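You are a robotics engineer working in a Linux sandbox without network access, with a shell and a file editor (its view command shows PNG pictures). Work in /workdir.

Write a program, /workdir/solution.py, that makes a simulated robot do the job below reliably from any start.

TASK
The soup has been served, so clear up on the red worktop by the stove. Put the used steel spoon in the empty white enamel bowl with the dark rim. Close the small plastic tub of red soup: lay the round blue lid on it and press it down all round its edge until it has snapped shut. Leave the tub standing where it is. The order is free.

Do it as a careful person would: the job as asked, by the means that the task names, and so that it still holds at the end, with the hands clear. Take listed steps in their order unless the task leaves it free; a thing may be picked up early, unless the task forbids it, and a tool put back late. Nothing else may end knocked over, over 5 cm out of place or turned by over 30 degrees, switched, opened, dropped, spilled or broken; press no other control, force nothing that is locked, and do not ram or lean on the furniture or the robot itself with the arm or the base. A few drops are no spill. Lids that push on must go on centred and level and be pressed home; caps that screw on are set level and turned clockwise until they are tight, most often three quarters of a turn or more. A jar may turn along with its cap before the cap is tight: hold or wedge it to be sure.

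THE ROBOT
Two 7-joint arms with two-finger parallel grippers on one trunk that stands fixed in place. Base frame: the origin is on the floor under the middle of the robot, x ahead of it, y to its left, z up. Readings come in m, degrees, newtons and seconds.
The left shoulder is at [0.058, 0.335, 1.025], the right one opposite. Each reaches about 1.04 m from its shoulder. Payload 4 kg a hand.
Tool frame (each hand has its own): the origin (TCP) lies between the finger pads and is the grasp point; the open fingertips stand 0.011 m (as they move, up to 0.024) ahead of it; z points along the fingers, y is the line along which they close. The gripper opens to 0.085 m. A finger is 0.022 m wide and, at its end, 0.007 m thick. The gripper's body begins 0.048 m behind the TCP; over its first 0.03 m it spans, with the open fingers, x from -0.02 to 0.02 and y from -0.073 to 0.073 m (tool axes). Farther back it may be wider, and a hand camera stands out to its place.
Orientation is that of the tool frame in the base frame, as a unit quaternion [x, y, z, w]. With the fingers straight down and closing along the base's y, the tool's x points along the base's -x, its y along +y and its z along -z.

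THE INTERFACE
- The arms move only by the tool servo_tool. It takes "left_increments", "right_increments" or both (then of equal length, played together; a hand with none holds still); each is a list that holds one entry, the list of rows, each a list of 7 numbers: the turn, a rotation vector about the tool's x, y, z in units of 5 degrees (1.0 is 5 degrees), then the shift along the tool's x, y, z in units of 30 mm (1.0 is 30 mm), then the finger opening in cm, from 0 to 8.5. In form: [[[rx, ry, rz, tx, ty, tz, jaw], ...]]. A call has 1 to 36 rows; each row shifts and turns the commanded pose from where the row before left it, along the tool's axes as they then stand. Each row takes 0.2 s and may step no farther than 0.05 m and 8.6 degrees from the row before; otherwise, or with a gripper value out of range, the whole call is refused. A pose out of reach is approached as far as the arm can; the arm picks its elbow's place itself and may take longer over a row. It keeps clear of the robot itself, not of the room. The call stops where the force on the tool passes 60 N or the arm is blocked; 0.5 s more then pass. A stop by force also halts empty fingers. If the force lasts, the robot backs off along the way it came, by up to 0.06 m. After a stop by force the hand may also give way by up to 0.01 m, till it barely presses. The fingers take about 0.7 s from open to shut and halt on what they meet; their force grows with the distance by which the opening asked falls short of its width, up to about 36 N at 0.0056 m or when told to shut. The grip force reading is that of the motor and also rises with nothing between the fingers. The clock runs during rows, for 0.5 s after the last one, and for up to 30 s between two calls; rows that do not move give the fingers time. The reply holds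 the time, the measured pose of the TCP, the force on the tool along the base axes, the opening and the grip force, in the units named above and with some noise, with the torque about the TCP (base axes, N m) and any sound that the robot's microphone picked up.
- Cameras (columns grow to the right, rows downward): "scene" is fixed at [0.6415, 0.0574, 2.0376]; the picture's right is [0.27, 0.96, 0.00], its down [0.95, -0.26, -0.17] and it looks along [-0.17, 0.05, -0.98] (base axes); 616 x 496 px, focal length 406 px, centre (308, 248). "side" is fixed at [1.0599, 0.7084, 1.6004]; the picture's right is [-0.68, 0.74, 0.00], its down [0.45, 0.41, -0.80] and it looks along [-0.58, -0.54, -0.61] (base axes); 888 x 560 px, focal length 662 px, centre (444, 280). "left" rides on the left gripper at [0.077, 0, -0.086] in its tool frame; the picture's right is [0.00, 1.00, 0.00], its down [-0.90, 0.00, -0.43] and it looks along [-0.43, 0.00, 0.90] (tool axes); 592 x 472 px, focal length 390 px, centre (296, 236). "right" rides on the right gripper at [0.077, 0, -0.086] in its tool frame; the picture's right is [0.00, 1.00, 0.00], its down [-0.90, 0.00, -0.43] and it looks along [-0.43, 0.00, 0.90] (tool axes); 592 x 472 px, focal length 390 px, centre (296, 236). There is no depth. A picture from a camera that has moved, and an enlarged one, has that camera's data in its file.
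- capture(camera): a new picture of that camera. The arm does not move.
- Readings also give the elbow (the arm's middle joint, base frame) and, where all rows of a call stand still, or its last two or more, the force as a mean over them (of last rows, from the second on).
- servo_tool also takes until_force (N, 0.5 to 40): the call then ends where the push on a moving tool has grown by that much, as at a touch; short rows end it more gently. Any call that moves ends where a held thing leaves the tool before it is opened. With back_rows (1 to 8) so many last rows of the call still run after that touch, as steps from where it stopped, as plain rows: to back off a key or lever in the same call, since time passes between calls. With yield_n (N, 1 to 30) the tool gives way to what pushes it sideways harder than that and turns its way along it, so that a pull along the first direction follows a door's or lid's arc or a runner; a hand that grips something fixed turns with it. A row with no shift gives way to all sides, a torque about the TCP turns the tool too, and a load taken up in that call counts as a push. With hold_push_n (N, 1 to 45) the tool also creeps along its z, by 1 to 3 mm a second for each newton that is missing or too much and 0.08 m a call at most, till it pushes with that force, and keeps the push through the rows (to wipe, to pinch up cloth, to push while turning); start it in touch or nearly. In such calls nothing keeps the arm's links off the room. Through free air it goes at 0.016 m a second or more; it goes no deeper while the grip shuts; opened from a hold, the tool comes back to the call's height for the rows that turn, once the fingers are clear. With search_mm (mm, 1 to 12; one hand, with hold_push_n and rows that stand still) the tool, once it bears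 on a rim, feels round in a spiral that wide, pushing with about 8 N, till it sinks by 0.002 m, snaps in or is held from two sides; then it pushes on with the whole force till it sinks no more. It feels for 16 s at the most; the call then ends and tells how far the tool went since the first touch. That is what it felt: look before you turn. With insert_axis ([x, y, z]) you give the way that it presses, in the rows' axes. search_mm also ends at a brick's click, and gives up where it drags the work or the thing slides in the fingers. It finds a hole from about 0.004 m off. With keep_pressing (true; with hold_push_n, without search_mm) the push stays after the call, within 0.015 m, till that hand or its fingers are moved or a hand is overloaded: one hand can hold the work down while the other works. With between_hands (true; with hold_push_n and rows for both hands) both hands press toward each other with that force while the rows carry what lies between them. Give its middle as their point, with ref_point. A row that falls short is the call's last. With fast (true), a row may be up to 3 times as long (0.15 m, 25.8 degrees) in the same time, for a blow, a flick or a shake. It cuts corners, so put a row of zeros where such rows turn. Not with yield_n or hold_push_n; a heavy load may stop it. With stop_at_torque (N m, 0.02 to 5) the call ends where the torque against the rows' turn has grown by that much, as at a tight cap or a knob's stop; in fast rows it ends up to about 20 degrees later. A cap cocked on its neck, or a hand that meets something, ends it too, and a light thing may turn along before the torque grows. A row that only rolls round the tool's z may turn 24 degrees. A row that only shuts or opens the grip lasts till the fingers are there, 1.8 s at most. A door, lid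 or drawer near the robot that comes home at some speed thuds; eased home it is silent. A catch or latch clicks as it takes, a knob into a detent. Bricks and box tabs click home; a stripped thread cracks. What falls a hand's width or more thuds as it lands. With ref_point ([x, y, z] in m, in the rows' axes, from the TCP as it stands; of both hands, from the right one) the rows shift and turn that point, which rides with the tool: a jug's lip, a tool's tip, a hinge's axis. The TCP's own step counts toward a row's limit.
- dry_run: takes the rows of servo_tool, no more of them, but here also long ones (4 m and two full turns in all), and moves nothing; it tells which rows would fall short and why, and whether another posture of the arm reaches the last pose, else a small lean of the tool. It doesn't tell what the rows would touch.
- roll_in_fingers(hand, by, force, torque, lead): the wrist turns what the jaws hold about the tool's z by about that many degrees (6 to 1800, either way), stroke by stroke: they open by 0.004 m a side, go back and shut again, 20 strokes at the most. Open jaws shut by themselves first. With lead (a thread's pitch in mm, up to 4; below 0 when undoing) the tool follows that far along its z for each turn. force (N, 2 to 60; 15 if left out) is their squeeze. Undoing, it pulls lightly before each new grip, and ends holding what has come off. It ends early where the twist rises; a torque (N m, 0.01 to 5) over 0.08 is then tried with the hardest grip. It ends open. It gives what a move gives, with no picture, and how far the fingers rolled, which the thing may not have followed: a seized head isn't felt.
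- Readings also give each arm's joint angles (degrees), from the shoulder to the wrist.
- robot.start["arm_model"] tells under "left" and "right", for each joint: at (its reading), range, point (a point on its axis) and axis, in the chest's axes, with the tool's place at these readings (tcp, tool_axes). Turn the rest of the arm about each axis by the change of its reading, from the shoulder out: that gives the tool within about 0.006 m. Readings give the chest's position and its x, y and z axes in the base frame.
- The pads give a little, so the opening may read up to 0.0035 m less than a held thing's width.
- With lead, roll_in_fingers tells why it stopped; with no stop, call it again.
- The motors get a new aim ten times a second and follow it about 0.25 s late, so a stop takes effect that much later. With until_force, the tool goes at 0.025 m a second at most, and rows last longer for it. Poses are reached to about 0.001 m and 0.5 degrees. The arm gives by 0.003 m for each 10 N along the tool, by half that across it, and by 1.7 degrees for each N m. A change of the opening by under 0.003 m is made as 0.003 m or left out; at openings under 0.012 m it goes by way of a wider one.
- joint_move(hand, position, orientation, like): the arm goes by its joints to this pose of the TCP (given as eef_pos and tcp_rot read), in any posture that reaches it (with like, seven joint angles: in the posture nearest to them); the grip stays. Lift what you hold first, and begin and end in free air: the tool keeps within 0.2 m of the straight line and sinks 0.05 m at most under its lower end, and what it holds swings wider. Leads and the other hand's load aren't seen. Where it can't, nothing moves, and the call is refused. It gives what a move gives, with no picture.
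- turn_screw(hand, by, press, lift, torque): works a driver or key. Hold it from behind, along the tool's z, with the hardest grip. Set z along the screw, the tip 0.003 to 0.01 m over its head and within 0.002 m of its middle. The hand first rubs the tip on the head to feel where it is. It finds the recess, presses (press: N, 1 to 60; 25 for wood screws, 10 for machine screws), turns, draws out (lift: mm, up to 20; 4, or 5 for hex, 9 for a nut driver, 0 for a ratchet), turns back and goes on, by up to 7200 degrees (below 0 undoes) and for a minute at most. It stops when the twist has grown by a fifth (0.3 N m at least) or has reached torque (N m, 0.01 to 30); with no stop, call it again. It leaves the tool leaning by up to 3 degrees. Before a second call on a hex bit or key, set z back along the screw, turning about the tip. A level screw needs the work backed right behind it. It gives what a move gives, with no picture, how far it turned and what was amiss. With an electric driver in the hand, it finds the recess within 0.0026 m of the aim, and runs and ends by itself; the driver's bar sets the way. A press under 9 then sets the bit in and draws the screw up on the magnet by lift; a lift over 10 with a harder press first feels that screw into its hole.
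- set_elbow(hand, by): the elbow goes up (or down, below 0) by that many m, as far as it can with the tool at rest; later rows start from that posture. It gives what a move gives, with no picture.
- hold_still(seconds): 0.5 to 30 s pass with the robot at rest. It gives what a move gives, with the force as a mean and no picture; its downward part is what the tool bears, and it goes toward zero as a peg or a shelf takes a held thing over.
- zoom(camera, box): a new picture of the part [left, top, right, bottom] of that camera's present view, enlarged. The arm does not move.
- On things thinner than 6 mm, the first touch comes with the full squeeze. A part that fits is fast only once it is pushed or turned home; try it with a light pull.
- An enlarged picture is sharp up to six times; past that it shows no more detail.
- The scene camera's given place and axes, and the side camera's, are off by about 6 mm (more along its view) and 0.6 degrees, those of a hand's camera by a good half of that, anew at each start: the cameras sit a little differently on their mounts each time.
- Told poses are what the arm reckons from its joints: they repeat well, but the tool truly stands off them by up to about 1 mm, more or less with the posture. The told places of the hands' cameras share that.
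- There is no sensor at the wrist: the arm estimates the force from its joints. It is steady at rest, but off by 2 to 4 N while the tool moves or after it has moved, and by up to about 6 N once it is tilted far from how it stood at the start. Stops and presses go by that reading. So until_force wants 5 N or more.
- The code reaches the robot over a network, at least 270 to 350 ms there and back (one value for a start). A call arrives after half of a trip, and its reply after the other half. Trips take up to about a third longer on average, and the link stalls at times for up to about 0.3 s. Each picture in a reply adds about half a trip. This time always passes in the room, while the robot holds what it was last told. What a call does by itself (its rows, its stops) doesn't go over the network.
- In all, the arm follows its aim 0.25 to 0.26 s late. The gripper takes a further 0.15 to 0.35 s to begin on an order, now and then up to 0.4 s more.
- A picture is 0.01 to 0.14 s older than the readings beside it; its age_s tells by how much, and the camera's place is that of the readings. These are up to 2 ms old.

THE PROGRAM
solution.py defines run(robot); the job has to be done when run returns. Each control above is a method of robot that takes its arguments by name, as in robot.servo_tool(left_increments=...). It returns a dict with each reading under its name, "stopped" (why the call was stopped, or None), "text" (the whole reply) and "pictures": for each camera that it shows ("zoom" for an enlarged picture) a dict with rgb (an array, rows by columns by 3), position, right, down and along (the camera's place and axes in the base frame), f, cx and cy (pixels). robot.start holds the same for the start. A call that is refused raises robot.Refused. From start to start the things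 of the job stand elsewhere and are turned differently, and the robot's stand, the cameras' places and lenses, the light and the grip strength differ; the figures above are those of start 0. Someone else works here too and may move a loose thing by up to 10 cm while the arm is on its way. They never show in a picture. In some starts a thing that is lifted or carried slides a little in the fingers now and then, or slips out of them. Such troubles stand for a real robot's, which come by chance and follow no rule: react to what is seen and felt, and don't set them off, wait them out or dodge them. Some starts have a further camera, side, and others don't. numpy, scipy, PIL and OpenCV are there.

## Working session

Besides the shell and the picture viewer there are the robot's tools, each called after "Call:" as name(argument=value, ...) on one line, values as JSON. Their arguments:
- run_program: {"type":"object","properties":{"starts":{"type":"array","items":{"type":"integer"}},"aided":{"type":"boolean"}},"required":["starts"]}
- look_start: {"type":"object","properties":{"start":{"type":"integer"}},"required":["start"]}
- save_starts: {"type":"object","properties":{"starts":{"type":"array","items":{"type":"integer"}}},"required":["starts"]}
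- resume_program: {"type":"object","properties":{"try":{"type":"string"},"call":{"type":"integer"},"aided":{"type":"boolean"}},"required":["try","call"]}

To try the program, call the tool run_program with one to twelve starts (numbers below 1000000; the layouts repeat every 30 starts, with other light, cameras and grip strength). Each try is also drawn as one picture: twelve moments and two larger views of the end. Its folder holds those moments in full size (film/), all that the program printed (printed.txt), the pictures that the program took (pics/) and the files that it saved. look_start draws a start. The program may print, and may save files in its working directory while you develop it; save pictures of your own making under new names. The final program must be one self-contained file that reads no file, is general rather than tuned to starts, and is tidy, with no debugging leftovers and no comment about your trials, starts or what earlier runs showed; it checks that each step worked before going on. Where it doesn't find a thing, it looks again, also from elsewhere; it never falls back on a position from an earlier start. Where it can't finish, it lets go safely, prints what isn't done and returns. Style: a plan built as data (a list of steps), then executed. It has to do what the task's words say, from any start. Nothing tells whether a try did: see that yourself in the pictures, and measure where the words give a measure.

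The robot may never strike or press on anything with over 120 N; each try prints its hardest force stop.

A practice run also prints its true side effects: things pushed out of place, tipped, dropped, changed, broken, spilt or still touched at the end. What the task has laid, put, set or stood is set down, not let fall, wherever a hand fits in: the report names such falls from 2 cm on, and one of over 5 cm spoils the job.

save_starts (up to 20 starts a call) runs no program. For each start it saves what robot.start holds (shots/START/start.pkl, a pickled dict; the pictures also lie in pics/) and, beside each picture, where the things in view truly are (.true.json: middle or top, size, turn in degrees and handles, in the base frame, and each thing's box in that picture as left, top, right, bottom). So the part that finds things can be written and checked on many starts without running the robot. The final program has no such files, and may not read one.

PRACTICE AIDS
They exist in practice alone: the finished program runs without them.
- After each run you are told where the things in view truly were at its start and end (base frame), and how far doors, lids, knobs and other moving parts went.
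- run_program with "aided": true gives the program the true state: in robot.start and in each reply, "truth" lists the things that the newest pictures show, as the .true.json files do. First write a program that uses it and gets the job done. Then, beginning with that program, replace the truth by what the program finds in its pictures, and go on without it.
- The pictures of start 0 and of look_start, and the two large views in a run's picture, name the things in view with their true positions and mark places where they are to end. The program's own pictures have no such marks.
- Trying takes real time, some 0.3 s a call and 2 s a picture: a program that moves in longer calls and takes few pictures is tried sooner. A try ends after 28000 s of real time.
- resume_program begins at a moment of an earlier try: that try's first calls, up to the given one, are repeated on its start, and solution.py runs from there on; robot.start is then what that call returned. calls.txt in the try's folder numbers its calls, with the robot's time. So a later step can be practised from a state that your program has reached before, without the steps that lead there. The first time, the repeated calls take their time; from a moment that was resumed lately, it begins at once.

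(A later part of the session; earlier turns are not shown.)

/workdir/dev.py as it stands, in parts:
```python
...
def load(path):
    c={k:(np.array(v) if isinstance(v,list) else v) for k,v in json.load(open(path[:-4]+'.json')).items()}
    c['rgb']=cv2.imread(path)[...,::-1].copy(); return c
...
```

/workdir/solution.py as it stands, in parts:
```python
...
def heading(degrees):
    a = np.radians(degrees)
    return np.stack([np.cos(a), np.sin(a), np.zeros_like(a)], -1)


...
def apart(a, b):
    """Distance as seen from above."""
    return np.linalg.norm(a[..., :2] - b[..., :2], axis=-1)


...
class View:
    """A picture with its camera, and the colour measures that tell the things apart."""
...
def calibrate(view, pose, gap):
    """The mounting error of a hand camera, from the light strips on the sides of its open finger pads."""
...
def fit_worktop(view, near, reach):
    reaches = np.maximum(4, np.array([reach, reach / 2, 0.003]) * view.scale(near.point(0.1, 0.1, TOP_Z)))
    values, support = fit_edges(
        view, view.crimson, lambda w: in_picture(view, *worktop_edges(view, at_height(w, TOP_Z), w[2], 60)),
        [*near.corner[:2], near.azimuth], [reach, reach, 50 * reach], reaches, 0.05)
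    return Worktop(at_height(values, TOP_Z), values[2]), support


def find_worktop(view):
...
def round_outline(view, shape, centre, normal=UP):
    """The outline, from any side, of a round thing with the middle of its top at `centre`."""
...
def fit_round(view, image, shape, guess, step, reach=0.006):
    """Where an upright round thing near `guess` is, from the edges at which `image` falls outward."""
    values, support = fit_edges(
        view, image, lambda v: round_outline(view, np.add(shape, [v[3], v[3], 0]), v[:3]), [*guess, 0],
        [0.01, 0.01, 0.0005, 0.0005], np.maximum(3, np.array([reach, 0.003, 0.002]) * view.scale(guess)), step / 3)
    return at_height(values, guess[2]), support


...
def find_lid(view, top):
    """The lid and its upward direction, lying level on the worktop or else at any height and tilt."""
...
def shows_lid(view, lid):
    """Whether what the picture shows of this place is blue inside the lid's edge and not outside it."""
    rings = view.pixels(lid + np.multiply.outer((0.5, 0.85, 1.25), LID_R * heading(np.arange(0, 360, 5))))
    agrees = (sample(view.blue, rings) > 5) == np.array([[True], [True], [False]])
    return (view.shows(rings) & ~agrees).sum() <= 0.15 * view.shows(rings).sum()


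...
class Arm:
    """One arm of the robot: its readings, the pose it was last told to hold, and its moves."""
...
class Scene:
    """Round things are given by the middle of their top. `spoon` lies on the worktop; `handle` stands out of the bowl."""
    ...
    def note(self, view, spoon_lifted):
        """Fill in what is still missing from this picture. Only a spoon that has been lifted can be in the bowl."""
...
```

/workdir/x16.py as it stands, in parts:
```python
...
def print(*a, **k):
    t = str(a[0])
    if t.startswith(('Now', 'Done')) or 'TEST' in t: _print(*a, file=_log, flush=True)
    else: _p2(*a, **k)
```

```bash
cd /workdir && sed -n 1,215p solution.py
```

```text
"""Clear up after the soup: put the spoon in the enamel bowl and snap the lid onto the tub.

The fixed camera gives a first idea of where things are, and the hand cameras, calibrated on their own finger
pads, give the exact places. Moves are first simulated with a model of the arm and the furniture. The spoon is
thin and the lid is wider than the jaws, so each is slid part way over an edge of the worktop and taken by its
faces. After each goal of PLAN the robot looks at the whole worktop again to see what is left to do.
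"""
import contextlib
import copy
from dataclasses import dataclass

import cv2
import numpy as np
from scipy.spatial.transform import Rotation

UP = np.array([0.0, 0.0, 1.0])

# Sizes (m). A round thing's shape is its radius at the top, its radius at the foot and its height.
TOP_Z, TOP_THICK, TOP_WIDTH, TOP_DEPTH = 0.91, 0.04, 0.41, 0.66
LID_R, LID_H = 0.058, 0.010
TUB_R, TUB_Z = 0.055, TOP_Z + 0.070
BOWL_R, BOWL_FOOT_R, BOWL_Z = 0.076, 0.062, TOP_Z + 0.084
LID, TUB, BOWL = (LID_R, LID_R, LID_H), (TUB_R, 0.046, TUB_Z - TOP_Z), (BOWL_R, BOWL_R, 0.0)
OPEN = 0.085


class Trouble(Exception):
    """A step did not work; the executor decides whether to try again."""


# ---------------------------------------------------------------- geometry

def unit(v):
    v = np.asarray(v, float)
    return v / (np.linalg.norm(v, axis=-1, keepdims=True) + 1e-15)


def heading(degrees):
    a = np.radians(degrees)
    return np.stack([np.cos(a), np.sin(a), np.zeros_like(a)], -1)


def bearing(v):
    return np.degrees(np.arctan2(v[..., 1], v[..., 0]))


def wrap(degrees):
    return (degrees + 180) % 360 - 180


def at_height(points, z):
    return np.asarray(points, float)[..., :2] @ np.eye(2, 3) + np.asarray(z)[..., None] * UP


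def apart(a, b):
    """Distance as seen from above."""
    return np.linalg.norm(a[..., :2] - b[..., :2], axis=-1)


def grid(*values):
    """All combinations of the values, one to a row."""
    return np.stack(np.meshgrid(*values, indexing='ij'), -1).reshape(-1, len(values))


def turn(axis, degrees):
    return Rotation.from_rotvec(np.radians(degrees)[..., None] * np.eye(3)['xyz'.index(axis)]).as_matrix()


def turned(axes, v):
    return (axes @ np.asarray(v, float)[..., None])[..., 0]


def tool_axes(azimuth, tilt, roll):
    """Fingers `tilt` degrees from straight down, toward `azimuth`. Roll 180 has the camera on top, 90 on the left."""
    return turn('z', azimuth) @ turn('y', 180 - tilt) @ turn('z', roll)


def between(a, b, pace, swing):
    """Evenly spaced poses after pose a up to pose b. A pose is a position and axes, or arrays of them."""
    rotation = Rotation.from_matrix(np.swapaxes(a[1], -1, -2) @ b[1]).as_rotvec()
    distance, angle = (np.linalg.norm(change, axis=-1).max() for change in (b[0] - a[0], np.degrees(rotation)))
    shares = np.linspace(0, 1, int(max(distance / pace, angle / swing) - 1e-6) + 2)[1:]
    return [(a[0] + t * (b[0] - a[0]), a[1] @ Rotation.from_rotvec(t * rotation).as_matrix()) for t in shares]


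def shifted(pose, by):
    return pose[0] + by, pose[1]


def pick(poses, which):
    return [(position[which], axes[which]) for position, axes in poses]


# ---------------------------------------------------------------- pictures

class View:
    """A picture with its camera, and the colour measures that tell the things apart."""

    def __init__(self, picture):
        red, green, blue = cv2.split(np.asarray(picture['rgb'], np.float32))
        total = red + green + blue + 20
        self.pale = np.minimum(np.minimum(red, green), blue)
        self.blue = blue - red
        self.warm = (red - green) / total
        self.crimson = (red - 2 * green + blue - 2 * np.abs(green - blue)) / total
        self.clear = np.pad(np.ones(np.subtract(red.shape, 4), np.uint8), 2)
        self.place = np.array(picture['position'], float)
        self.axes = Rotation.from_matrix(np.array([picture[k] for k in ('right', 'down', 'along')]).T).as_matrix()
        self.f = picture['f']
        self.centre = np.array([picture['cx'], picture['cy']], float)

    def remounted(self, mount):
        """The same picture with the camera shifted (m) and turned (rad) in its own axes."""
        other = copy.copy(self)
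        other.place = self.place + self.axes @ mount[:3]
        other.axes = self.axes @ Rotation.from_rotvec(mount[3:]).as_matrix()
        return other

    def pixels(self, points):
        local = (points - self.place) @ self.axes
        return self.centre + self.f * local[..., :2] / np.maximum(local[..., 2:], 1e-3)

    def hide(self, corners):
        """Leave out of account what lies behind the convex body with these corners."""
        cv2.fillConvexPoly(self.clear, cv2.convexHull(self.pixels(corners).round().astype(np.int32)), 0)

    def hide_round(self, centre, radius, foot_radius, height):
        ring = heading(np.arange(0, 360, 15))
        self.hide(centre + np.r_[radius * ring, foot_radius * ring - height * UP])

    def shows(self, pixels):
        return sample(self.clear, pixels) > 0

    def scale(self, point):
        """Pixels to the metre at this point."""
        return self.f / max((point - self.place) @ self.axes[:, 2], 0.02)


def sample(image, pixels):
    """The image at these pixels (rows by columns by 2); zero outside."""
    where = np.clip(pixels - 0.5, -9, 9999).astype(np.float32)
    return cv2.remap(image, where[..., 0], where[..., 1], cv2.INTER_LINEAR)


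def contrast(view, image, points, outward, most):
    """For each row of edge points, how much higher `image` is just inside than just outside (at most 1)."""
    scores = []
    for rows in np.array_split(points, len(points) // 2000 + 1):
        inside, outside = view.pixels(rows - outward), view.pixels(rows + outward)
        step = np.clip((sample(image, inside) - sample(image, outside)) / most, -0.5, 1)
        scores.append((step * view.shows(inside) * view.shows(outside)).mean(1))
    return np.concatenate(scores)


def in_picture(view, points, along, outward):
    """Edge points with the edge's direction and a direction off the thing, as pixels and normals to the edge."""
    pixels = view.pixels(points)
    along, outward = (view.pixels(points + 1e-4 * way) - pixels for way in (along, outward))
    across = unit(along[:, ::-1] * [1, -1])
    return pixels, across * np.sign((across * outward).sum(1, keepdims=True))


def fit_edges(view, image, outline, guess, spread, reaches, least_step):
    """Fit a shape to the edges at which `image` falls from inside to outside.

    outline(values) gives the shape's edge in the picture, and `spread` how far each value may be off the
    guess. Returns the values and the share of the edge in view that the picture bears out.
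    """
    guess, spread = np.asarray(guess, float), np.asarray(spread, float)
    values = guess
    for reach in reaches:
        points, outward = outline(values)
        pace = max(0.5, reach / 16)
        offsets = np.arange(-reach - 2 * pace, reach + 2.5 * pace, pace)
        rays = points[:, None] + offsets[:, None] * outward[:, None]
        profile = sample(cv2.GaussianBlur(image, (0, 0), max(0.6, pace)), rays)
        fall = profile[:, :-4] - profile[:, 4:]
        peak = np.clip((fall * (1 - 0.5 * (offsets[2:-2] / reach) ** 2)).argmax(1), 1, fall.shape[1] - 2)
        before, top, after = (fall[np.arange(len(fall)), peak + k] for k in (-1, 0, 1))
        vertex = np.clip(0.5 * (before - after) / np.minimum(before - 2 * top + after, -1e-9), -1, 1)
        exists = outward.any(1)
        in_view = exists & view.shows(rays).all(1)
        good = in_view & (top > least_step)
        if good.sum() < 8:
            return values, 0.0
        miss = (offsets[peak + 2] + vertex * pace)[good]
        slope = np.stack([((outline(values + 1e-4 * step)[0] - points) * outward).sum(1)[good] * 1e4
                          for step in np.diag(spread)], 1)
        change = np.zeros(len(values))
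        for width in np.geomspace(reach, max(0.4, reach / 5), 10):
            weighted = slope.T / (width ** 2 + (miss - slope @ change) ** 2)
            change = np.linalg.solve(weighted @ slope + np.eye(len(values)), weighted @ miss - (values - guess) / spread)
        values = values + change * spread
    return values, (np.abs(miss - slope @ change) < 0.4 * reach).sum() / max(in_view.sum(), 0.7 * exists.sum())


def calibrate(view, pose, gap):
    """The mounting error of a hand camera, from the light strips on the sides of its open finger pads."""
    x, inner, outer, near, far = 0.011, gap / 2 + 0.0015, gap / 2 + 0.0067, -0.0265, 0.0078
    long, short = np.linspace(near + 0.002, far - 0.002, 12), np.linspace(inner + 0.001, outer - 0.001, 6)
    edges = [([x, side * y, z], [0, side * out, 0]) for side in (-1, 1)
             for y, out in ((inner, -1), (outer, 1)) for z in long]
    edges += [([x, side * y, z], [0, 0, out]) for side in (-1, 1) for z, out in ((near, -1), (far, 1)) for y in short]
    points, outward = (turned(pose[1], part) for part in zip(*edges))
    points, along = points + pose[0], np.cross(pose[1][:, 0], outward)
    shifts = grid(*[np.linspace(-0.009, 0.009, 19)] * 2, np.linspace(-0.014, 0.014, 15))
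    scores = contrast(view, np.log(view.pale + 20), points - turned(view.axes, shifts)[:, None], 0.0012 * outward, 0.6)
    mount, support = fit_edges(view, view.pale, lambda m: in_picture(view.remounted(m), points, along, outward),
                               [*shifts[scores.argmax()], 0, 0, 0], [0.01] * 3 + [0.003] * 3, (6, 3, 2.5), 10)
    return mount if support > 0.8 else None


# ---------------------------------------------------------------- finding things

@dataclass
```

```bash
cd /workdir && sed -n 648,662p solution.py && sed -n 785,803p solution.py && sed -n 826,960p solution.py && cat runs/073_start1048/pics/084_right.json && cat runs/073_start1048/pics/000_right.json
```

```text
class Arm:
    """One arm of the robot: its readings, the pose it was last told to hold, and its moves."""

    def __init__(self, robot, side):
        self.robot, self.side, self.reply = robot, side, robot.start
        chest, chest_axes = (np.array(robot.start[name]) for name in ('chest position', 'chest axes'))
        self.chain = Chain(robot.start['arm_model'][side], chest, chest_axes)
        self.rest = np.array([0.3, 0.48 if side == 'left' else -0.48, 1.2]), tool_axes(0, 20, 180)
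        self.aim, self.jaw, self.resting = self.pose, OPEN, False
        self.trail = []  # the poses through which a held thing has come
        self.heard = ''
        self.chance = 0.0  # how much chance has to say in the choice between ways
        self.mount = calibrate(View(robot.start['pictures'][side]), self.pose, self.gap)

    @property
            raise Trouble(f'the {self.side} arm cannot get out of the way')

    def look(self):
        """A picture from the hand's camera, corrected for its mounting, with the fingers blanked out."""
        view = View(self.robot.capture(camera=self.side)['pictures'][self.side])
        if self.mount is None and self.gap > OPEN - 0.001:
            self.mount = calibrate(view, self.pose, self.gap)
        if self.mount is not None:
            view = view.remounted(self.mount)
        half, tip = self.gap / 2, tip_reach(self.gap)
        pad = grid((-0.012, 0.012), (half - 0.0005, half + 0.0075), (tip, tip - 0.038))
        back = grid((-0.008, 0.008), (half + 0.006, half + 0.0145), (tip - 0.006, tip - 0.04))
        knuckle = np.r_[grid((-0.015, 0.015), (half + 0.001, half + 0.025), [tip - 0.037]),
                        grid((-0.02, 0.02), (0.008, 0.08), [-0.06])]
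        for part in (pad, back, knuckle):
            for side in (-1, 1):
                view.hide(self.pose[0] + turned(self.pose[1], part * [1, side, 1]))
        return view

@dataclass
class Scene:
    """Round things are given by the middle of their top. `spoon` lies on the worktop; `handle` stands out of the bowl."""
    top: Worktop = None
    bowl: np.ndarray = None
    tub: np.ndarray = None
    lid: np.ndarray = None
    spoon: Spoon = None
    handle: np.ndarray = None
    lid_up: np.ndarray = None

    @property
    def complete(self):
        return all(thing is not None for thing in (self.bowl, self.tub, self.lid, self.spoon or self.handle))

    @property
    def covered(self):
        if self.lid is None or self.tub is None:
            return False
        return self.lid[2] > TUB_Z - 0.015 and apart(self.lid, self.tub) < TUB_R

    @property
    def centred(self):
        return self.covered and apart(self.lid, self.tub) < 0.011 and self.lid_up[2] > np.cos(np.radians(2.9))

    def note(self, view, spoon_lifted):
        """Fill in what is still missing from this picture. Only a spoon that has been lifted can be in the bowl."""
        if self.bowl is None:
            self.bowl = find_bowl(view, self.top)
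        if self.spoon is None and self.handle is None:
            self.spoon = find_spoon(view, self.top)
            if self.spoon is None and self.bowl is not None and spoon_lifted:
                self.handle = find_handle(view, self.bowl)
        if self.lid is None:
            self.lid, self.lid_up = find_lid(view, self.top)
        if self.tub is None and self.lid is not None and self.lid[2] > TUB_Z - 0.015:
            self.tub = find_tub_under(view, self.lid)
        if self.tub is None:
            self.tub = find_tub(view, self.top)

    def can_slide(self, path, radius, itself):
        """Whether a thing sliding along the path (first axis) keeps off the others, or at least comes no nearer to them."""
        to_stove = TOP_WIDTH - self.top.local(path)[..., 1]
        free = to_stove.min(0) > np.minimum(radius, to_stove[0] - 0.001)
        for name, foot_radius in (('lid', LID_R), ('tub', TUB_R), ('bowl', BOWL_FOOT_R + 0.006)):
            if name != itself and getattr(self, name) is not None:
                distance = apart(path, getattr(self, name))
                free &= distance.min(0) > np.minimum(radius + foot_radius, distance[0] - 0.001)
        return free

    def room(self, *without):
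        shapes = {'tub': TUB, 'lid': LID, 'handle': (0.025, 0.025, 0.01)}
        posts = [(getattr(self, name), shape) for name, shape in shapes.items()
                 if name not in without and getattr(self, name) is not None]
        back = 0.4 if self.tub is None else np.clip(self.top.local(self.tub)[0] + 0.075, 0.4, 0.455)
        return Room(self.top, posts, self.bowl, back)


class Job:
    def __init__(self, robot):
        self.robot, self.scene = robot, Scene()
        self.arms = {side: Arm(robot, side) for side in ('left', 'right')}
        self.arm = self.arms['left']  # the one at work
        self.way = None  # what one step has planned for the next
        self.spoon_lifted = False
        self.resists = False  # the lid would not snap as it lies
        self.shut = False
        self.first_vantage = 0

    def vary(self, failed_rounds):
        """After a round of failed tries, look from elsewhere first and try other ways than just the cheapest."""
        self.first_vantage = failed_rounds % 3
        for arm in self.arms.values():
            arm.chance = 0.5 if failed_rounds else 0.0

    def take(self, side):
        """Make this arm the one at work, with the other out of its way."""
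        self.arms['right' if side == 'left' else 'left'].park(self.scene.room())
        self.arm = self.arms[side]
        return self.arm


# Places to look from: the arm, the camera's u, v and height, and the hand's azimuth (from u) and tilt.
VANTAGES = [('left', -0.03, 0.2, 1.41, 0, 44), ('left', 0.1, 0.27, 1.3, 0, 50), ('left', -0.1, 0.2, 1.3, 0, 42),
            ('right', 0.12, -0.1, 1.33, 70, 55)]


def locate_worktop(job):
    for _ in range(2):
        for camera in ('scene', 'side', 'right', 'left'):
            if camera in job.robot.start['pictures']:
                top = find_worktop(View(job.robot.capture(camera=camera)['pictures'][camera]))
                if top:
                    return top
        for arm in job.arms.values():
            arm.park(job.scene.room())
    raise Trouble('the worktop is not to be seen')


def look_from(job, side, u, v, z, azimuth, tilt):
    arm, top, room = job.take(side), job.scene.top, job.scene.room()
    axes = tool_axes(top.azimuth + azimuth, tilt, 180)
    pose = top.point(u, v, z) - axes @ [0.077, 0, -0.086], axes
    arm.swing(pose, arm.plan(room, pick([pose, pose], None), OPEN, np.zeros(1))[1], room)
    arm.set_jaws(OPEN)
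    return arm.look()


def survey(job):
    """Find everything anew, looking from one place after another while something is missing."""
    job.scene.top = job.scene.top or locate_worktop(job)
    scene = Scene(job.scene.top)
    for vantage in VANTAGES[job.first_vantage:] + VANTAGES[:job.first_vantage]:
        try:
            view = look_from(job, *vantage)
        except Trouble as trouble:
            print(f'Cannot look from there: {trouble}.')
            continue
        top, support = fit_worktop(view, scene.top, 0.03)
        if support > 0.6 and scene.top is job.scene.top:
            scene.top = top
        scene.note(view, job.spoon_lifted)
        if scene.complete:
            break
    job.scene = scene


# ---------------------------------------------------------------- the spoon

EDGE_GAP, FACE_GAP = 0.04, 0.025  # openings for taking the handle by its edges and by its faces
HANDLE_THICK = 0.003
SPOON_INSIDE = 0.044  # how far inside the front edge the spoon's middle is left for taking it
SPOON_ALONG = np.linspace(-0.083, 0.072, 12)
SPOON_RADII = np.where(SPOON_ALONG > 0.035, 0.026, 0.015)  # discs that cover it with some room to spare

{"position": [0.6531, 0.003, 1.1446], "right": [0.6439, -0.7651, 0.0], "down": [-0.7614, -0.6408, 0.0984], "along": [-0.0753, -0.0634, -0.9951], "f": 389.6, "cx": 296.0, "cy": 236.0, "age_s": 0.093}{"position": [0.2693, -0.1485, 1.2734], "right": [0.0009, 1.0, -0.0001], "down": [0.902, -0.0008, 0.4317], "along": [0.4317, -0.0005, -0.902], "f": 389.6, "cx": 296.0, "cy": 236.0, "age_s": 0.063}
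```

```bash
cd /workdir && grep -n "^PUSH_GAP" solution.py && cat > lidlook.py <<'E'
import sys, glob, json, os, numpy as np, cv2, importlib.util
spec=importlib.util.spec_from_file_location('S', sys.argv[1]); S=importlib.util.module_from_spec(spec); sys.modules['S']=S; spec.loader.exec_module(S)
from scipy.spatial.transform import Rotation
th=np.arctan2(0.4317,0.902)
CAM=np.array([[0,1,0],[-np.cos(th),0,-np.sin(th)],[-np.sin(th),0,np.cos(th)]]).T
def pic(f):
    j=json.load(open(f[:-4]+'.json')); j['rgb']=cv2.imread(f)[...,::-1].copy(); return j
def pose_of(v):
    A=v.axes@CAM.T; return v.place-A@[0.077,0,-0.086],A
class R:
    def capture(s,camera): return {'pictures':{camera:s.p}}
class FA:
    look=S.Arm.look
def look(f,side,mount,gap):
    a=FA(); a.robot=R(); a.robot.p=pic(f); a.side=side; a.mount=mount; a.gap=gap; a.pose=pose_of(S.View(a.robot.p)); return a.look(),a.pose
def run(d,verbose=False):
    mounts={}
    for s in('left','right'):
        v=S.View(pic(f'{d}/pics/000_{s}.png')); mounts[s]=S.calibrate(v,pose_of(v),0.0853)
    top=None
    for c in('scene','side'):
        if top is None and os.path.exists(f'{d}/pics/000_{c}.png'): top=S.find_worktop(S.View(pic(f'{d}/pics/000_{c}.png')))
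    fs=sorted(f for f in glob.glob(d+'/pics/*.png') if f.endswith(('left.png','right.png')) and '/000_' not in f)
    out=[]
    for a,b in zip(fs,fs[1:]):
        if a.endswith('left.png') and b.endswith('right.png'):
            va,_=look(a,'left',mounts['left'],0.0853)
            if va.place[2]<1.28: continue
            t,sup=S.fit_worktop(va,top,0.03)
            lid,up=S.find_lid(va,t)
            if lid is None or lid[2]>0.94: continue
            vb,pose=look(b,'right',mounts['right'],S.PUSH_GAP)
            l2,sup=S.fit_round(vb,vb.blue,S.LID,lid,60,0.008)
            out.append((os.path.basename(b),round(float(sup),2),np.round((l2-lid)[:2]*1000,1).tolist()))
            if verbose:
                im=cv2.imread(b); im[vb.clear==0]//=2
                for c,col in((lid,(0,255,255)),(l2,(0,255,0))):
                    p,o=S.round_outline(vb,S.LID,c)
                    for q in p[o.any(1)]: cv2.circle(im,tuple(int(x) for x in q),1,col,-1)
                cv2.imwrite('tmp/ll_'+os.path.basename(b),im)
    return out
for d in sys.argv[2:]:
    try: print(d,run(d,len(sys.argv)==3))
    except Exception as e: print(d,'err',repr(e))
E
python3 lidlook.py solution.py runs/073_start1048; python3 lidlook.py solution.py runs/07[13]_start*
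```

```text
1167:PUSH_GAP, PINCH_GAP = 0.045, 0.035
runs/073_start1048 [('084_right.png', 0.21, [-1.3, 0.1]), ('095_right.png', 0.32, [-1.9, 0.5])]
runs/071_start1032 [('068_right.png', 0.38, [-1.2, -1.4])]
runs/071_start1033 [('085_right.png', 0.3, [1.0, -3.7])]
runs/071_start1034 [('013_right.png', 0.0, [0.0, 0.0]), ('085_right.png', 0.44, [-1.8, 0.3])]
runs/071_start1035 [('068_right.png', 0.46, [0.6, -0.9])]
runs/071_start1036 [('072_right.png', 0.48, [1.0, -2.2])]
runs/071_start1037 [('072_right.png', 0.38, [-1.8, 0.1])]
runs/071_start1038 [('071_right.png', 0.41, [-1.1, 0.6])]
runs/071_start1039 [('117_right.png', 0.79, [-1.1, -0.6]), ('160_right.png', 1.0, [1.2, -0.1])]
runs/071_start1040 [('070_right.png', 0.25, [-2.8, -1.3])]
runs/071_start1041 [('110_right.png', 0.38, [-1.2, -0.7])]
runs/071_start1042 [('014_right.png', 0.0, [0.0, 0.0]), ('070_right.png', 0.48, [-2.8, -2.1])]
runs/071_start1043 [('013_right.png', 0.0, [0.0, 0.0]), ('091_right.png', 0.44, [-0.1, -1.3])]
runs/073_start1044 [('069_right.png', 0.43, [0.2, -2.5])]
runs/073_start1045 [('086_right.png', 0.35, [-0.0, 2.2])]
runs/073_start1046 [('013_right.png', 0.0, [0.0, 0.0]), ('071_right.png', 0.54, [0.3, -3.1])]
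runs/073_start1047 [('067_right.png', 0.38, [0.4, 0.3])]
runs/073_start1048 [('084_right.png', 0.21, [-1.3, 0.1]), ('095_right.png', 0.32, [-1.9, 0.5])]
runs/073_start1049 [('014_right.png', 0.0, [0.0, 0.0]), ('070_right.png', 0.63, [-1.6, -4.2])]
runs/073_start1050 [('088_right.png', 0.49, [0.1, -2.5])]
runs/073_start1051 [('069_right.png', 0.54, [-0.3, -0.9])]
runs/073_start1052 [('013_right.png', 0.0, [0.0, 0.0]), ('086_right.png', 0.52, [-0.3, 0.6])]
runs/073_start1053 [('085_right.png', 0.46, [-0.1, -2.0])]
runs/073_start1054 [('069_right.png', 0.37, [1.2, -1.3])]
runs/073_start1055 [('106_right.png', 0.51, [0.3, 0.2])]
```

```bash
cd /workdir && python3 -c "
import cv2,numpy as np
cv2.imwrite('tmp/q.png',np.hstack([cv2.imread('tmp/ll_084_right.png'),cv2.imread('tmp/ll_095_right.png')]))" && python3 lidlook.py solution.py runs/06[0-9]_start* 2>&1 | grep -o "([^)]*)" | awk -F, '$2>0.001{print $2}' | sort -n | head -20 | tr '\n' ' '; grep -l "the lid is no longer" runs/*/printed.txt
```

```text
 0.19  0.25  0.25  0.25  0.3  0.3  0.32  0.32  0.33  0.33  0.33  0.35  0.35  0.35  0.37  0.37  0.38  0.38  0.4  0.4 runs/023_start3/printed.txt
runs/034_start16/printed.txt
runs/034_start21/printed.txt
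runs/034_start4/printed.txt
runs/073_start1048/printed.txt
```

View /workdir/tmp/q.png

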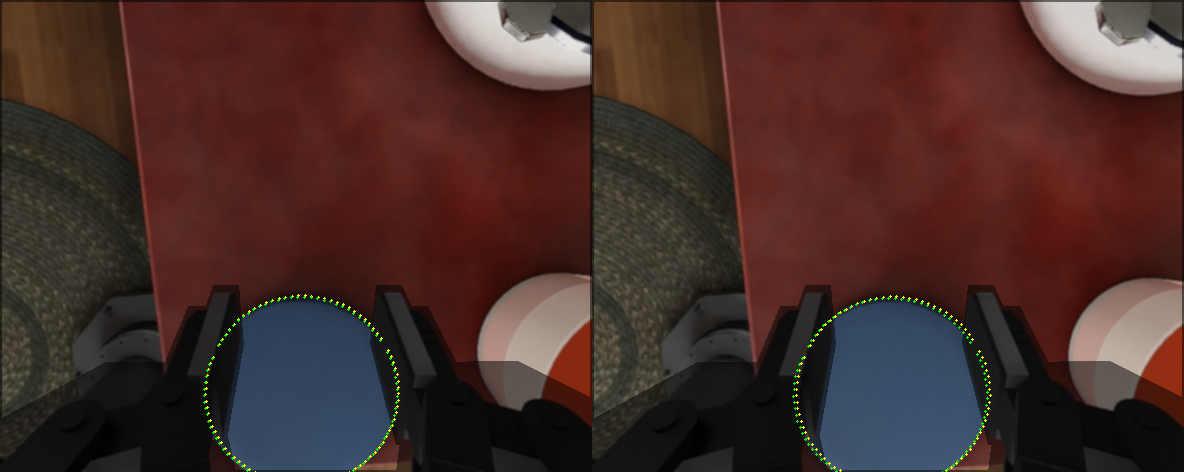

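```bash
cd /workdir && cat > lidlook2.py <<'E'
import sys
sys.argv=[sys.argv[0],'solution.py']
exec(open('lidlook.py').read())
from multiprocessing import Pool
def cases(d):
    mounts={}
    for s in('left','right'):
        v=S.View(pic(f'{d}/pics/000_{s}.png')); mounts[s]=S.calibrate(v,pose_of(v),0.0853)
    top=None
    for c in('scene','side'):
        if top is None and os.path.exists(f'{d}/pics/000_{c}.png'): top=S.find_worktop(S.View(pic(f'{d}/pics/000_{c}.png')))
    fs=sorted(f for f in glob.glob(d+'/pics/*.png') if f.endswith(('left.png','right.png')) and '/000_' not in f)
    out=[]
    for a,b in zip(fs,fs[1:]):
        if a.endswith('left.png') and b.endswith('right.png'):
            va,_=look(a,'left',mounts['left'],0.0853)
            if va.place[2]<1.28: continue
            t,sup=S.fit_worktop(va,top,0.03)
            lid,up=S.find_lid(va,t)
            if lid is None or lid[2]>0.94: continue
            vb,pose=look(b,'right',mounts['right'],S.PUSH_GAP)
            if S.apart(pose[0],lid)>0.13 or abs(pose[1][2,2])<0.7 or not S.shows_lid(vb,lid): continue
            row=[]
            for gain in (1,0.75):
              for step in(60,40,30):
                l2,sup=S.fit_round(vb,vb.blue*gain,S.LID,lid,step,0.008); row+=[sup,S.apart(l2,lid)*1000]
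            # false acceptance: lid really 15..60 mm from the guess
            rng=np.random.default_rng(0); fa=[]
            for step in(60,40,30):
                n=0
                for k in range(12):
                    rng2=np.random.default_rng(k); g=lid+rng2.uniform(0.015,0.06)*S.heading(np.array(rng2.uniform(0,360)))
                    l2,sup=S.fit_round(vb,vb.blue,S.LID,g,step,0.008)
                    n+= sup>=0.2 and S.apart(l2,g)<=0.008 and S.shows_lid(vb,l2)
                fa.append(n)
            out.append((b,row,fa))
    return out
def safe(d):
    try: return cases(d)
    except Exception as e: return []
if __name__=='__main__':
    ds=sorted(glob.glob('runs/0[567][0-9]_start*'))
    with Pool(4) as p: res=sum(p.map(safe,ds),[])
    res=[r for r in res if r[1][4]>0]
    A=np.array([r[1] for r in res]); F=np.array([r[2] for r in res])
    print(len(res),'looks')
    for i,name in enumerate(['g1 s60','g1 s40','g1 s30','g.75 s60','g.75 s40','g.75 s30']):
        print(name,'support min/p5/med',np.percentile(A[:,2*i],[0,5,50]).round(2),'below .2:',(A[:,2*i]<0.2).sum(),'shift max/med',A[:,2*i+1].max().round(1),np.median(A[:,2*i+1]).round(1))
    print('false accepts of',12*len(res),F.sum(0))
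    for r in sorted(res,key=lambda r:r[1][0])[:8]: print(r[0],np.round(r[1][::2],2))
E
nproc; time python3 lidlook2.py
```

```text
2
140 looks
g1 s60 support min/p5/med [0.19 0.27 0.44] below .2: 1 shift max/med 4.5 1.8
g1 s40 support min/p5/med [0.32 0.38 0.51] below .2: 0 shift max/med 4.5 1.8
g1 s30 support min/p5/med [0.32 0.4  0.51] below .2: 0 shift max/med 4.5 1.8
g.75 s60 support min/p5/med [0.   0.14 0.3 ] below .2: 13 shift max/med 4.4 1.8
g.75 s40 support min/p5/med [0.22 0.32 0.48] below .2: 0 shift max/med 4.5 1.8
g.75 s30 support min/p5/med [0.32 0.38 0.51] below .2: 0 shift max/med 4.5 1.8
false accepts of 1680 [0 0 0]
runs/060_start198/pics/071_right.png [0.19 0.46 0.48 0.17 0.3  0.46]
runs/073_start1048/pics/084_right.png [0.21 0.44 0.44 0.   0.27 0.44]
runs/070_start259/pics/119_right.png [0.22 0.38 0.4  0.14 0.22 0.38]
runs/062_start222/pics/067_right.png [0.25 0.46 0.46 0.21 0.33 0.46]
runs/062_start225/pics/067_right.png [0.25 0.43 0.43 0.21 0.32 0.43]
runs/064_start1030/pics/084_right.png [0.25 0.43 0.43 0.   0.29 0.43]
runs/071_start1040/pics/070_right.png [0.25 0.43 0.43 0.14 0.4  0.43]
runs/050_start154/pics/045_right.png [0.27 0.46 0.48 0.22 0.4  0.46]
real	2m20.542s
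user	4m15.404s
sys	0m19.612s
```

```bash
cd /workdir && sed -n 1107,1165p solution.py && sed -n 1236,1408p solution.py && sed -n 679,746p solution.py
```

```text
def bring_spoon_to_edge(job):
    for _ in range(4):
        scene = job.scene
        if scene.spoon is None or scene.bowl is None:
            raise Trouble('the spoon or the bowl is not to be seen')
        _, roll, azimuth, stops, costs = ways_to_bowl(job, Spoon(scene.spoon.centre[None], np.array([scene.spoon.azimuth])))
        with contextlib.suppress(Trouble):
            best, posture = job.arms['left'].plan(scene.room(), stops, FACE_GAP, costs)
            job.way = roll[best], azimuth[best], pick(stops, best)[0], posture
            return
        slide_spoon(job)
        survey(job)
    raise Trouble('the spoon does not get to the edge')


def pinch_faces(arm, pinch, thickness, name):
    """Come in level over and under a thing's overhanging part, and shut the fingers on it."""
    _, level, pinch = pinch_stops(pinch)
    arm.settle(level, pace=0.015)
    if arm.feel(shifted(pinch, arm.aim[0] - level[0]), 8, pace=0.004):
        raise Trouble(f'the fingers met something on the way to the {name}')
    opening = arm.jaw
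    arm.set_jaws(0.0)
    if not arm.holds or abs(arm.gap - thickness) > 0.002:
        arm.set_jaws(opening)
        arm.move(level, pace=0.008)
        raise Trouble(f'the fingers missed the {name}')


def pick_up_spoon(job):
    scene, arm, (roll, azimuth, entry, posture) = job.scene, job.take('left'), job.way
    arm.swing(entry, posture, scene.room())
    arm.set_jaws(FACE_GAP)
    arm.move(pinch_stops(face_pinch(scene.spoon, roll))[0])
    pinch = face_pinch(look_at_spoon(job), roll)
    pinch_faces(arm, pinch, HANDLE_THICK, 'spoon')
    job.spoon_lifted = True
    for stop in carry_stops(pinch, scene.bowl, azimuth, roll)[:2]:
        arm.move(stop, pace=0.015)


def set_spoon_in_bowl(job):
    scene, arm, (roll, azimuth, *_) = job.scene, job.arm, job.way
    arm.move(carry_stops(arm.aim, scene.bowl, azimuth, roll)[2], pace=0.02, swing=5)
    view = arm.look()
    bowl, support = fit_round(view, np.log(view.pale + 15), BOWL, scene.bowl, 0.7)
    if support < 0.3 or apart(bowl, scene.bowl) > 0.01:
        raise Trouble('the bowl is no longer where it was')
    if not arm.holds:
        raise Trouble('the spoon is no longer in the fingers')
    release = carry_stops(arm.aim, bowl, azimuth, roll)[3]
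    arm.trail.append(arm.aim)
    if arm.feel(shifted(release, 0.02 * UP), 6, pace=0.005):
        raise Trouble('the spoon met something over the bowl')
    arm.set_down(shifted(release, arm.aim[0] - arm.pose[0]), 0.02)
    arm.withdraw(scene.top)


# ---------------------------------------------------------------- the lid
def lid_pinch(lid, azimuth):
    return edge_on(lid - (LID_R - PINCH_DEPTH) * heading(azimuth) - LID_H / 2 * UP, azimuth)


def lift_stops(pinch, inward):
    """Off the worktop and, as soon as the lower finger allows, in over it."""
    stops = (0.02, 0), (0.04, 0.5), (0.075, 1), (CARRY_Z - TOP_Z - LID_H / 2, 1)
    return [shifted(pinch, rise * UP + share * inward) for rise, share in stops]


def laying_stops(tub, azimuth):
    """High and low over the tub; the lid on its rim and the lower finger just outside it; that finger lowered; drawn
    back, even from a lid that has slid deep into the fingers; and pushing the lid on, rising with its near edge."""
    stops = ((LID_R + 0.01, CARRY_Z, 92), (LID_R + 0.01, TUB_Z + 0.035, 92), (LID_R, TUB_Z + 0.007, 92),
             (LID_R, TUB_Z - 0.003, 87), (LID_R + 0.047, TUB_Z - 0.007, 87), (LID_R - 0.002, TUB_Z + 0.003, 87))
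    return [edge_on(at_height(tub - radius * heading(azimuth), z + 0 * azimuth), azimuth, tilt) for radius, z, tilt in stops]


def plan_lid(job):
    """The hand's azimuths for taking the lid and laying it on, its lift inward, and its first stop and posture."""
    scene, arm = job.scene, job.arms['right']
    take, lay, inward = grid(np.arange(-20, 46, 5), np.arange(-20, 46, 5), (0.05, 0.025, 0)).T
    cost = (np.abs(take - 10) + np.abs(lay - 10) + np.abs(take - lay)) / 30 - 40 * inward
    take, lay, inward = take + scene.top.azimuth + 90, lay + scene.top.azimuth + 90, np.outer(inward, scene.top.v)
    free = apart(scene.lid + inward, scene.tub) > 0.122
    free &= scene.bowl is None or apart(scene.lid + inward, scene.bowl) > 0.145
    stops = pinch_stops(lid_pinch(scene.lid, take))
    stops = [entry_above(arm.chain, scene.top, stops[0]), *stops]
    room = scene.room('lid', 'tub')
    free &= room.is_clear(carried(hand_balls(PINCH_GAP) + [0, 0, 0, 0.002], stops[-1]))
    stops += lift_stops(stops[-1], inward) + laying_stops(scene.tub, lay)
    best, posture = arm.plan(room, stops, PINCH_GAP, np.where(free, cost, np.inf))
    return take[best], lay[best], inward[best], pick(stops, best)[0], posture


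def bring_lid_to_edge(job):
    scene = job.scene
    if scene.lid is None or scene.tub is None:
        raise Trouble('the lid or the tub is not to be seen')
    for _ in range(3):
        if abs(scene.top.local(scene.lid)[1] - LID_INSIDE) < 0.008 and apart(scene.lid, scene.tub) > 0.122:
            job.way = plan_lid(job)
            return
        slide_lid(job)
    raise Trouble('the lid does not get to the edge')


def pick_up_lid(job):
    scene, arm, (azimuth, _, inward, entry, posture) = job.scene, job.take('right'), job.way
    arm.swing(entry, posture, scene.room())
    arm.set_jaws(PINCH_GAP)
    arm.move(pinch_stops(lid_pinch(scene.lid, azimuth))[0])
    look_at_lid(job)
    pinch = lid_pinch(scene.lid, azimuth)
    pinch_faces(arm, pinch, LID_H, 'lid')
    for stop in lift_stops(pinch, inward):
        arm.move(stop, pace=0.012)
    lid_in_hand(arm, arm.look())


def lid_in_hand(arm, view):
    """Where the lid is in the fingers. It can sag about the pinched edge, but has to be about level."""
    edge = arm.pose[0] + arm.pose[1] @ [0, LID_H / 2, tip_reach(0) - PINCH_DEPTH]
    sags = arm.pose[1] @ turn('x', np.arange(0, 37, 4))
    fits = [fit_tilted_lid(view, edge + LID_R * axes[:, 2], axes[:, 1], 0.004) for axes in sags]
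    lid, normal, support = max(fits, key=lambda fit: fit[2])
    if not arm.holds or support < 0.5 or normal[2] < np.cos(np.radians(12)):
        raise Trouble('the lid has slipped in the fingers')
    return lid


def lay_lid(job):
    """Lay the lid on the rim, short of the middle by the finger under it, and push it on till it drops into place."""
    scene, arm, azimuth = job.scene, job.arm, job.way[1]
    for stop in laying_stops(scene.tub, azimuth)[:2]:
        arm.move(stop, pace=0.015, swing=4)
        view = arm.look()
        lid = lid_in_hand(arm, view)
        tub, support = fit_round(view, view.pale, TUB, scene.tub, 50, 0.01)
        if support < 0.3 or apart(tub, scene.tub) > 0.01:
            raise Trouble('the tub is no longer where it was')
    across = heading(azimuth + 90)
    stops = laying_stops(tub - across * ((lid - arm.pose[0]) @ across), azimuth)[2:]
    above = shifted(stops[0], 0.02 * UP)
    arm.settle(above)
    down, lowered, back, pushed = (shifted(stop, arm.aim[0] - above[0]) for stop in stops)
    arm.feel(down, 6)
    arm.set_jaws(0.014)
    arm.move(lowered, pace=0.002, swing=1)
    arm.set_jaws(PINCH_GAP)
    arm.move(back, pace=0.004)
    arm.set_jaws(0.0)
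    if arm.holds:
        raise Trouble('the lid is still between the fingers')
    arm.move(pushed, pace=0.0015)
    arm.withdraw(scene.top)


def look_at_cover(job, entry, posture, hover):
    """Bring the open hand over the tub and see the lid from close by; it has to be about where it was."""
    job.arm.set_jaws(OPEN)
    job.arm.swing(entry, posture, job.scene.room())
    job.arm.move(hover)
    lid, _, support = fit_tilted_lid(job.arm.look(), job.scene.lid)
    if support < 0.3 or apart(lid, job.scene.lid) > 0.008:
        raise Trouble('the tub is no longer where it was')
    return lid


def centre_lid(job):
    """Push a lid that lies askew on the rim into place, from the side on which it hangs over and rising with its edge."""
    scene, arm = job.scene, job.take('right')
    offset = at_height(scene.tub - scene.lid, 0)
    veer, azimuth, tilt, roll = grid(np.arange(-60, 61, 20), np.arange(-45, 76, 15), (10, 25, 40, 50), (180, 120, 240)).T
    way, axes = heading(bearing(offset - 0.1 * scene.lid_up) + veer), tool_axes(azimuth, tilt, roll)
    low = TUB_Z - 0.009 - 0.022 * np.sin(np.radians(tilt))
    start = pushing_pose(at_height(scene.lid - 0.007 * way, TUB_Z + 0.002), way, axes, 0.0, low)
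    end = shifted(start, (np.maximum(way @ offset, 0.003)[:, None] + 0.009) * way + 0.006 * UP)
    stops = approach_stops(arm.chain, scene.top, fingertip_pose(scene.lid, axes, OPEN))[:2]
    stops += [shifted(start, 0.035 * UP), start, end, shifted(end, -0.006 * way), shifted(end, 0.03 * UP - 0.006 * way)]
    cost = (veer / 25) ** 2 + tilt / 20 + 4 * np.abs((axes[..., 1] * way).sum(1)) + (roll != 180)
    best, posture = arm.plan(scene.room('lid', 'tub'), stops, 0.0, cost)
    entry, hover, *stops = pick(stops, best)
    correction = at_height(look_at_cover(job, entry, posture, hover) - scene.lid, 0)
    above, start, end, *away = (shifted(stop, correction) for stop in stops)
    arm.set_jaws(0.0)
    arm.settle(above, pace=0.02)
    if arm.feel(start, 6, pace=0.003):
        raise Trouble('the fingers met something beside the lid')
    arm.move(end, pace=0.0015)
    arm.move(*away, pace=0.004)
    arm.move(hover, entry)
    job.resists = False


def edge_points(lid):
    """Where to press round the lid's edge: just inside the tub's foot, so that the tub cannot tip."""
    return lid + 0.044 * heading(np.arange(0, 360, 45))


def snap_lid(job):
    """Press on two opposite sides of the edge at once, so that the lid goes on level."""
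    scene, arm = job.scene, job.take('right')
    lid = at_height(scene.lid, TUB_Z + 0.005)
    azimuth, tilt = grid(np.arange(-45, 76, 15), (15, 25, 35, 45, 55)).T
    axes = tool_axes(azimuth, tilt, 180)
    stops = approach_stops(arm.chain, scene.top, fingertip_pose(lid, axes, OPEN))
    stops += [fingertip_pose(point + z * UP, axes) for point in edge_points(lid) for z in (0.015, -0.005)]
    best, posture = arm.plan(scene.room('lid', 'tub'), stops, 0.0, np.abs(tilt - 25) / 15 + np.abs(azimuth + 25) / 25)
    job.way = entry, hover = pick(stops[:2], best)
    scene.lid = at_height(look_at_cover(job, entry, posture, hover), lid[2])
    press = fingertip_pose(scene.lid, axes[best], OPEN)
    arm.move(shifted(press, 0.015 * UP))
    arm.feel(shifted(press, -0.04 * UP), 32)
    arm.move(shifted(press, 0.02 * UP), pace=0.005)
    job.resists = 'snap' not in arm.heard
    if job.resists:
        raise Trouble('the lid did not snap shut')


def press_round_edge(job):
    arm, lid, axes = job.arm, job.scene.lid, job.arm.aim[1]
    arm.move(fingertip_pose(lid + 0.02 * UP, axes))
    arm.set_jaws(0.0)
    for point in edge_points(lid):
        press = fingertip_pose(point, axes)
        arm.move(shifted(press, 0.008 * UP), pace=0.015)
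        if not arm.feel(shifted(press, -0.03 * UP), 12, pace=0.003):
            raise Trouble('the lid is not under the fingertips')
        arm.move(shifted(press, 0.008 * UP), pace=0.006)
    job.shut = True
    arm.move(fingertip_pose(lid + 0.03 * UP, axes), *job.way[::-1])

    def play(self, poses, **options):
        """One row for each pose. Tells why the robot stopped short, if it did."""
        self.resting = False
        for first in range(0, len(poses), 36):
            rows = []
            for position, axes in poses[first:first + 36]:
                rotation = np.degrees(Rotation.from_matrix(self.aim[1].T @ axes).as_rotvec())
                shift = (position - self.aim[0]) @ self.aim[1]
                rows.append(np.r_[rotation / 5, shift / 0.03, 100 * self.jaw].tolist())
                self.aim = position, axes
            try:
                self.reply = self.robot.servo_tool(**{self.side + '_increments': [rows]}, **options)
            except self.robot.Refused as refusal:
                self.aim = self.pose
                raise Trouble(f'the {self.side} hand may not move so: {refusal}') from None
            self.heard += ''.join(line for line in self.reply['text'].splitlines() if line.startswith('heard'))
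            if self.reply['stopped']:
                self.aim = self.pose
                return self.reply['stopped']
        return None

    def move(self, *stops, pace=0.03, swing=7):
        """Go straight from stop to stop, by at most `pace` (m) and `swing` (degrees) a row."""
        if self.holds:
            self.trail.append(self.aim)
        stopped = self.play([pose for a, b in zip((self.aim, *stops), stops) for pose in between(a, b, pace, swing)])
        if stopped:
            raise Trouble(f'the {self.side} hand stopped: {stopped}')
        if np.linalg.norm(self.pose[0] - self.aim[0]) > 0.015:
            self.aim = self.pose
            raise Trouble(f'the {self.side} hand fell short')

    def settle(self, pose, pace=0.01):
        """Move to the pose, and make up for what the arm misses it by."""
        self.move(pose, pace=pace)
        self.move(shifted(pose, pose[0] - self.pose[0]))

    def feel(self, pose, force, pace=0.002):
        """Go slowly toward the pose until the hand meets this force; tells whether it did."""
        start = self.aim[0]
        stopped = self.play(between(self.aim, pose, pace, 3), until_force=force)
        if stopped and 'as much as was asked' not in stopped:
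            raise Trouble(f'the {self.side} hand stopped: {stopped}')
        if stopped:
            way = unit(pose[0] - start)
            self.aim = start + way * ((self.pose[0] - start) @ way), pose[1]
        return bool(stopped)

    def set_jaws(self, opening):
        if opening != self.jaw:
            self.jaw, self.trail = opening, []
            self.play([self.aim])

    def set_down(self, pose, opening):
        """Lower a held thing till it touches, and part the fingers. It may still rest on the lower finger then,
        so the hand goes all the way down before it draws back."""
        touched = self.feel(pose, 6)
        self.set_jaws(opening)
        if touched:
            self.move(pose, pace=0.003)
        self.move(shifted(pose, -0.02 * pose[1][:, 2]), pace=0.005)

    def withdraw(self, top):
        if self.aim[0][2] < ENTRY_Z - 0.03:
            back, *higher = leaving_stops(self.chain, top, self.aim)
            self.move(back, pace=0.008)
            self.move(*higher)
```

```bash
cd /workdir && cat > dimtest.py <<'E'
import sys
sys.argv=[sys.argv[0],'solution.py']
exec(open('lidlook.py').read())
from multiprocessing import Pool
GAINS=(1,0.7,1.3)
G=[1]
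_pic=pic
def pic(f):
    j=_pic(f); j['rgb']=np.clip(j['rgb']*G[0],0,255).astype(np.uint8); return j
def cases(d):
    fs=sorted(f for f in glob.glob(d+'/pics/*.png') if f.endswith(('left.png','right.png')) and '/000_' not in f)
    res={}
    for g in GAINS:
        G[0]=g; r=res[g]={}
        mounts={}
        for s in('left','right'):
            v=S.View(pic(f'{d}/pics/000_{s}.png')); mounts[s]=S.calibrate(v,pose_of(v),0.0853); r['mount '+s]=mounts[s] is not None
        top=None
        for c in('scene','side'):
            if top is None and os.path.exists(f'{d}/pics/000_{c}.png'): top=S.find_worktop(S.View(pic(f'{d}/pics/000_{c}.png')))
        r['top']=top is not None
        if top is None: continue
        surveys=[f for f in fs if f.endswith('left.png') and json.load(open(f[:-4]+'.json'))['position'][2]>1.38]
        scenes=[]
        for name,f in(('first',surveys[0]),('last',surveys[-1])):
            v,_=look(f,'left',mounts['left'],0.0853)
            t,sup=S.fit_worktop(v,top,0.03); r[name+' top']=sup>0.6
            sc=S.Scene(t); sc.note(v,name=='last'); scenes.append(sc)
            for k in('bowl','tub','lid'): r[name+' '+k]=getattr(sc,k) is not None
            r[name+' spoon']=(sc.spoon if name=='first' else sc.handle) is not None
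        r['last centred']=bool(scenes[1].centred)
        tub=scenes[0].tub; bowl=scenes[1].bowl
        for f in fs:
            side='left' if f.endswith('left.png') else 'right'
            j=json.load(open(f[:-4]+'.json')); j['rgb']=np.zeros((8,8,3)); p,A=pose_of(S.View(j))
            if side=='right' and tub is not None and abs(A[2,2])<0.1 and p[2]>1.0 and abs(S.apart(p,tub)-0.08)<0.015:
                v,_=look(f,side,mounts[side],0.009)
                r['lay tub']=min(r.get('lay tub',1),S.fit_round(v,v.pale,S.TUB,tub,50,0.01)[1])
            if side=='left' and bowl is not None and 1.02<p[2]<1.2 and S.apart(p,bowl)<0.13 and abs(A[2,0])<0.2:
                v,_=look(f,side,mounts[side],0.002)
                r['over bowl']=min(r.get('over bowl',1),S.fit_round(v,np.log(v.pale+15),S.BOWL,bowl,0.7)[1])
    return d,res
def safe(d):
    try: return cases(d)
    except Exception as e: print(d,repr(e)); return None
if __name__=='__main__':
    ds=sorted(glob.glob('runs/07[13]_start*')+glob.glob('runs/06[24]_start*'))
    with Pool(2) as p: res=[r for r in p.map(safe,ds) if r]
    print(len(res),'tries')
    for k in res[0][1][1]:
        line=f'{k:14s}'
        for g in GAINS:
            vals=[(r[g][k],d) for d,r in res if k in r[g]]
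            if k in('lay tub','over bowl'): line+=f' | g{g}: n{len(vals)} min/p10/med {np.percentile([v for v,_ in vals],[0,10,50]).round(2)}'
            else: line+=f' | g{g}: missed {[d.split("start")[1] for v,d in vals if not v]}'
        print(line)
E
time python3 dimtest.py
```

```text
48 tries
mount left     | g1: missed [] | g0.7: missed [] | g1.3: missed ['1029']
mount right    | g1: missed [] | g0.7: missed [] | g1.3: missed []
top            | g1: missed [] | g0.7: missed [] | g1.3: missed []
first top      | g1: missed [] | g0.7: missed [] | g1.3: missed []
first bowl     | g1: missed [] | g0.7: missed ['1025'] | g1.3: missed []
first tub      | g1: missed [] | g0.7: missed [] | g1.3: missed []
first lid      | g1: missed [] | g0.7: missed [] | g1.3: missed []
first spoon    | g1: missed [] | g0.7: missed [] | g1.3: missed []
last top       | g1: missed [] | g0.7: missed [] | g1.3: missed []
last bowl      | g1: missed [] | g0.7: missed [] | g1.3: missed []
last tub       | g1: missed [] | g0.7: missed [] | g1.3: missed []
last lid       | g1: missed ['1022'] | g0.7: missed ['1022'] | g1.3: missed ['1022']
last spoon     | g1: missed [] | g0.7: missed [] | g1.3: missed []
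last centred   | g1: missed ['1022'] | g0.7: missed ['1022'] | g1.3: missed ['1022']
over bowl      | g1: n48 min/p10/med [0.81 0.86 0.92] | g0.7: n48 min/p10/med [0.8  0.87 0.93] | g1.3: n48 min/p10/med [0.48 0.56 0.9 ]
lay tub        | g1: n47 min/p10/med [0.62 0.69 0.76] | g0.7: n47 min/p10/med [0.58 0.68 0.75] | g1.3: n47 min/p10/med [0.58 0.67 0.74]
real	2m40.411s
user	5m0.806s
sys	0m14.904s
```

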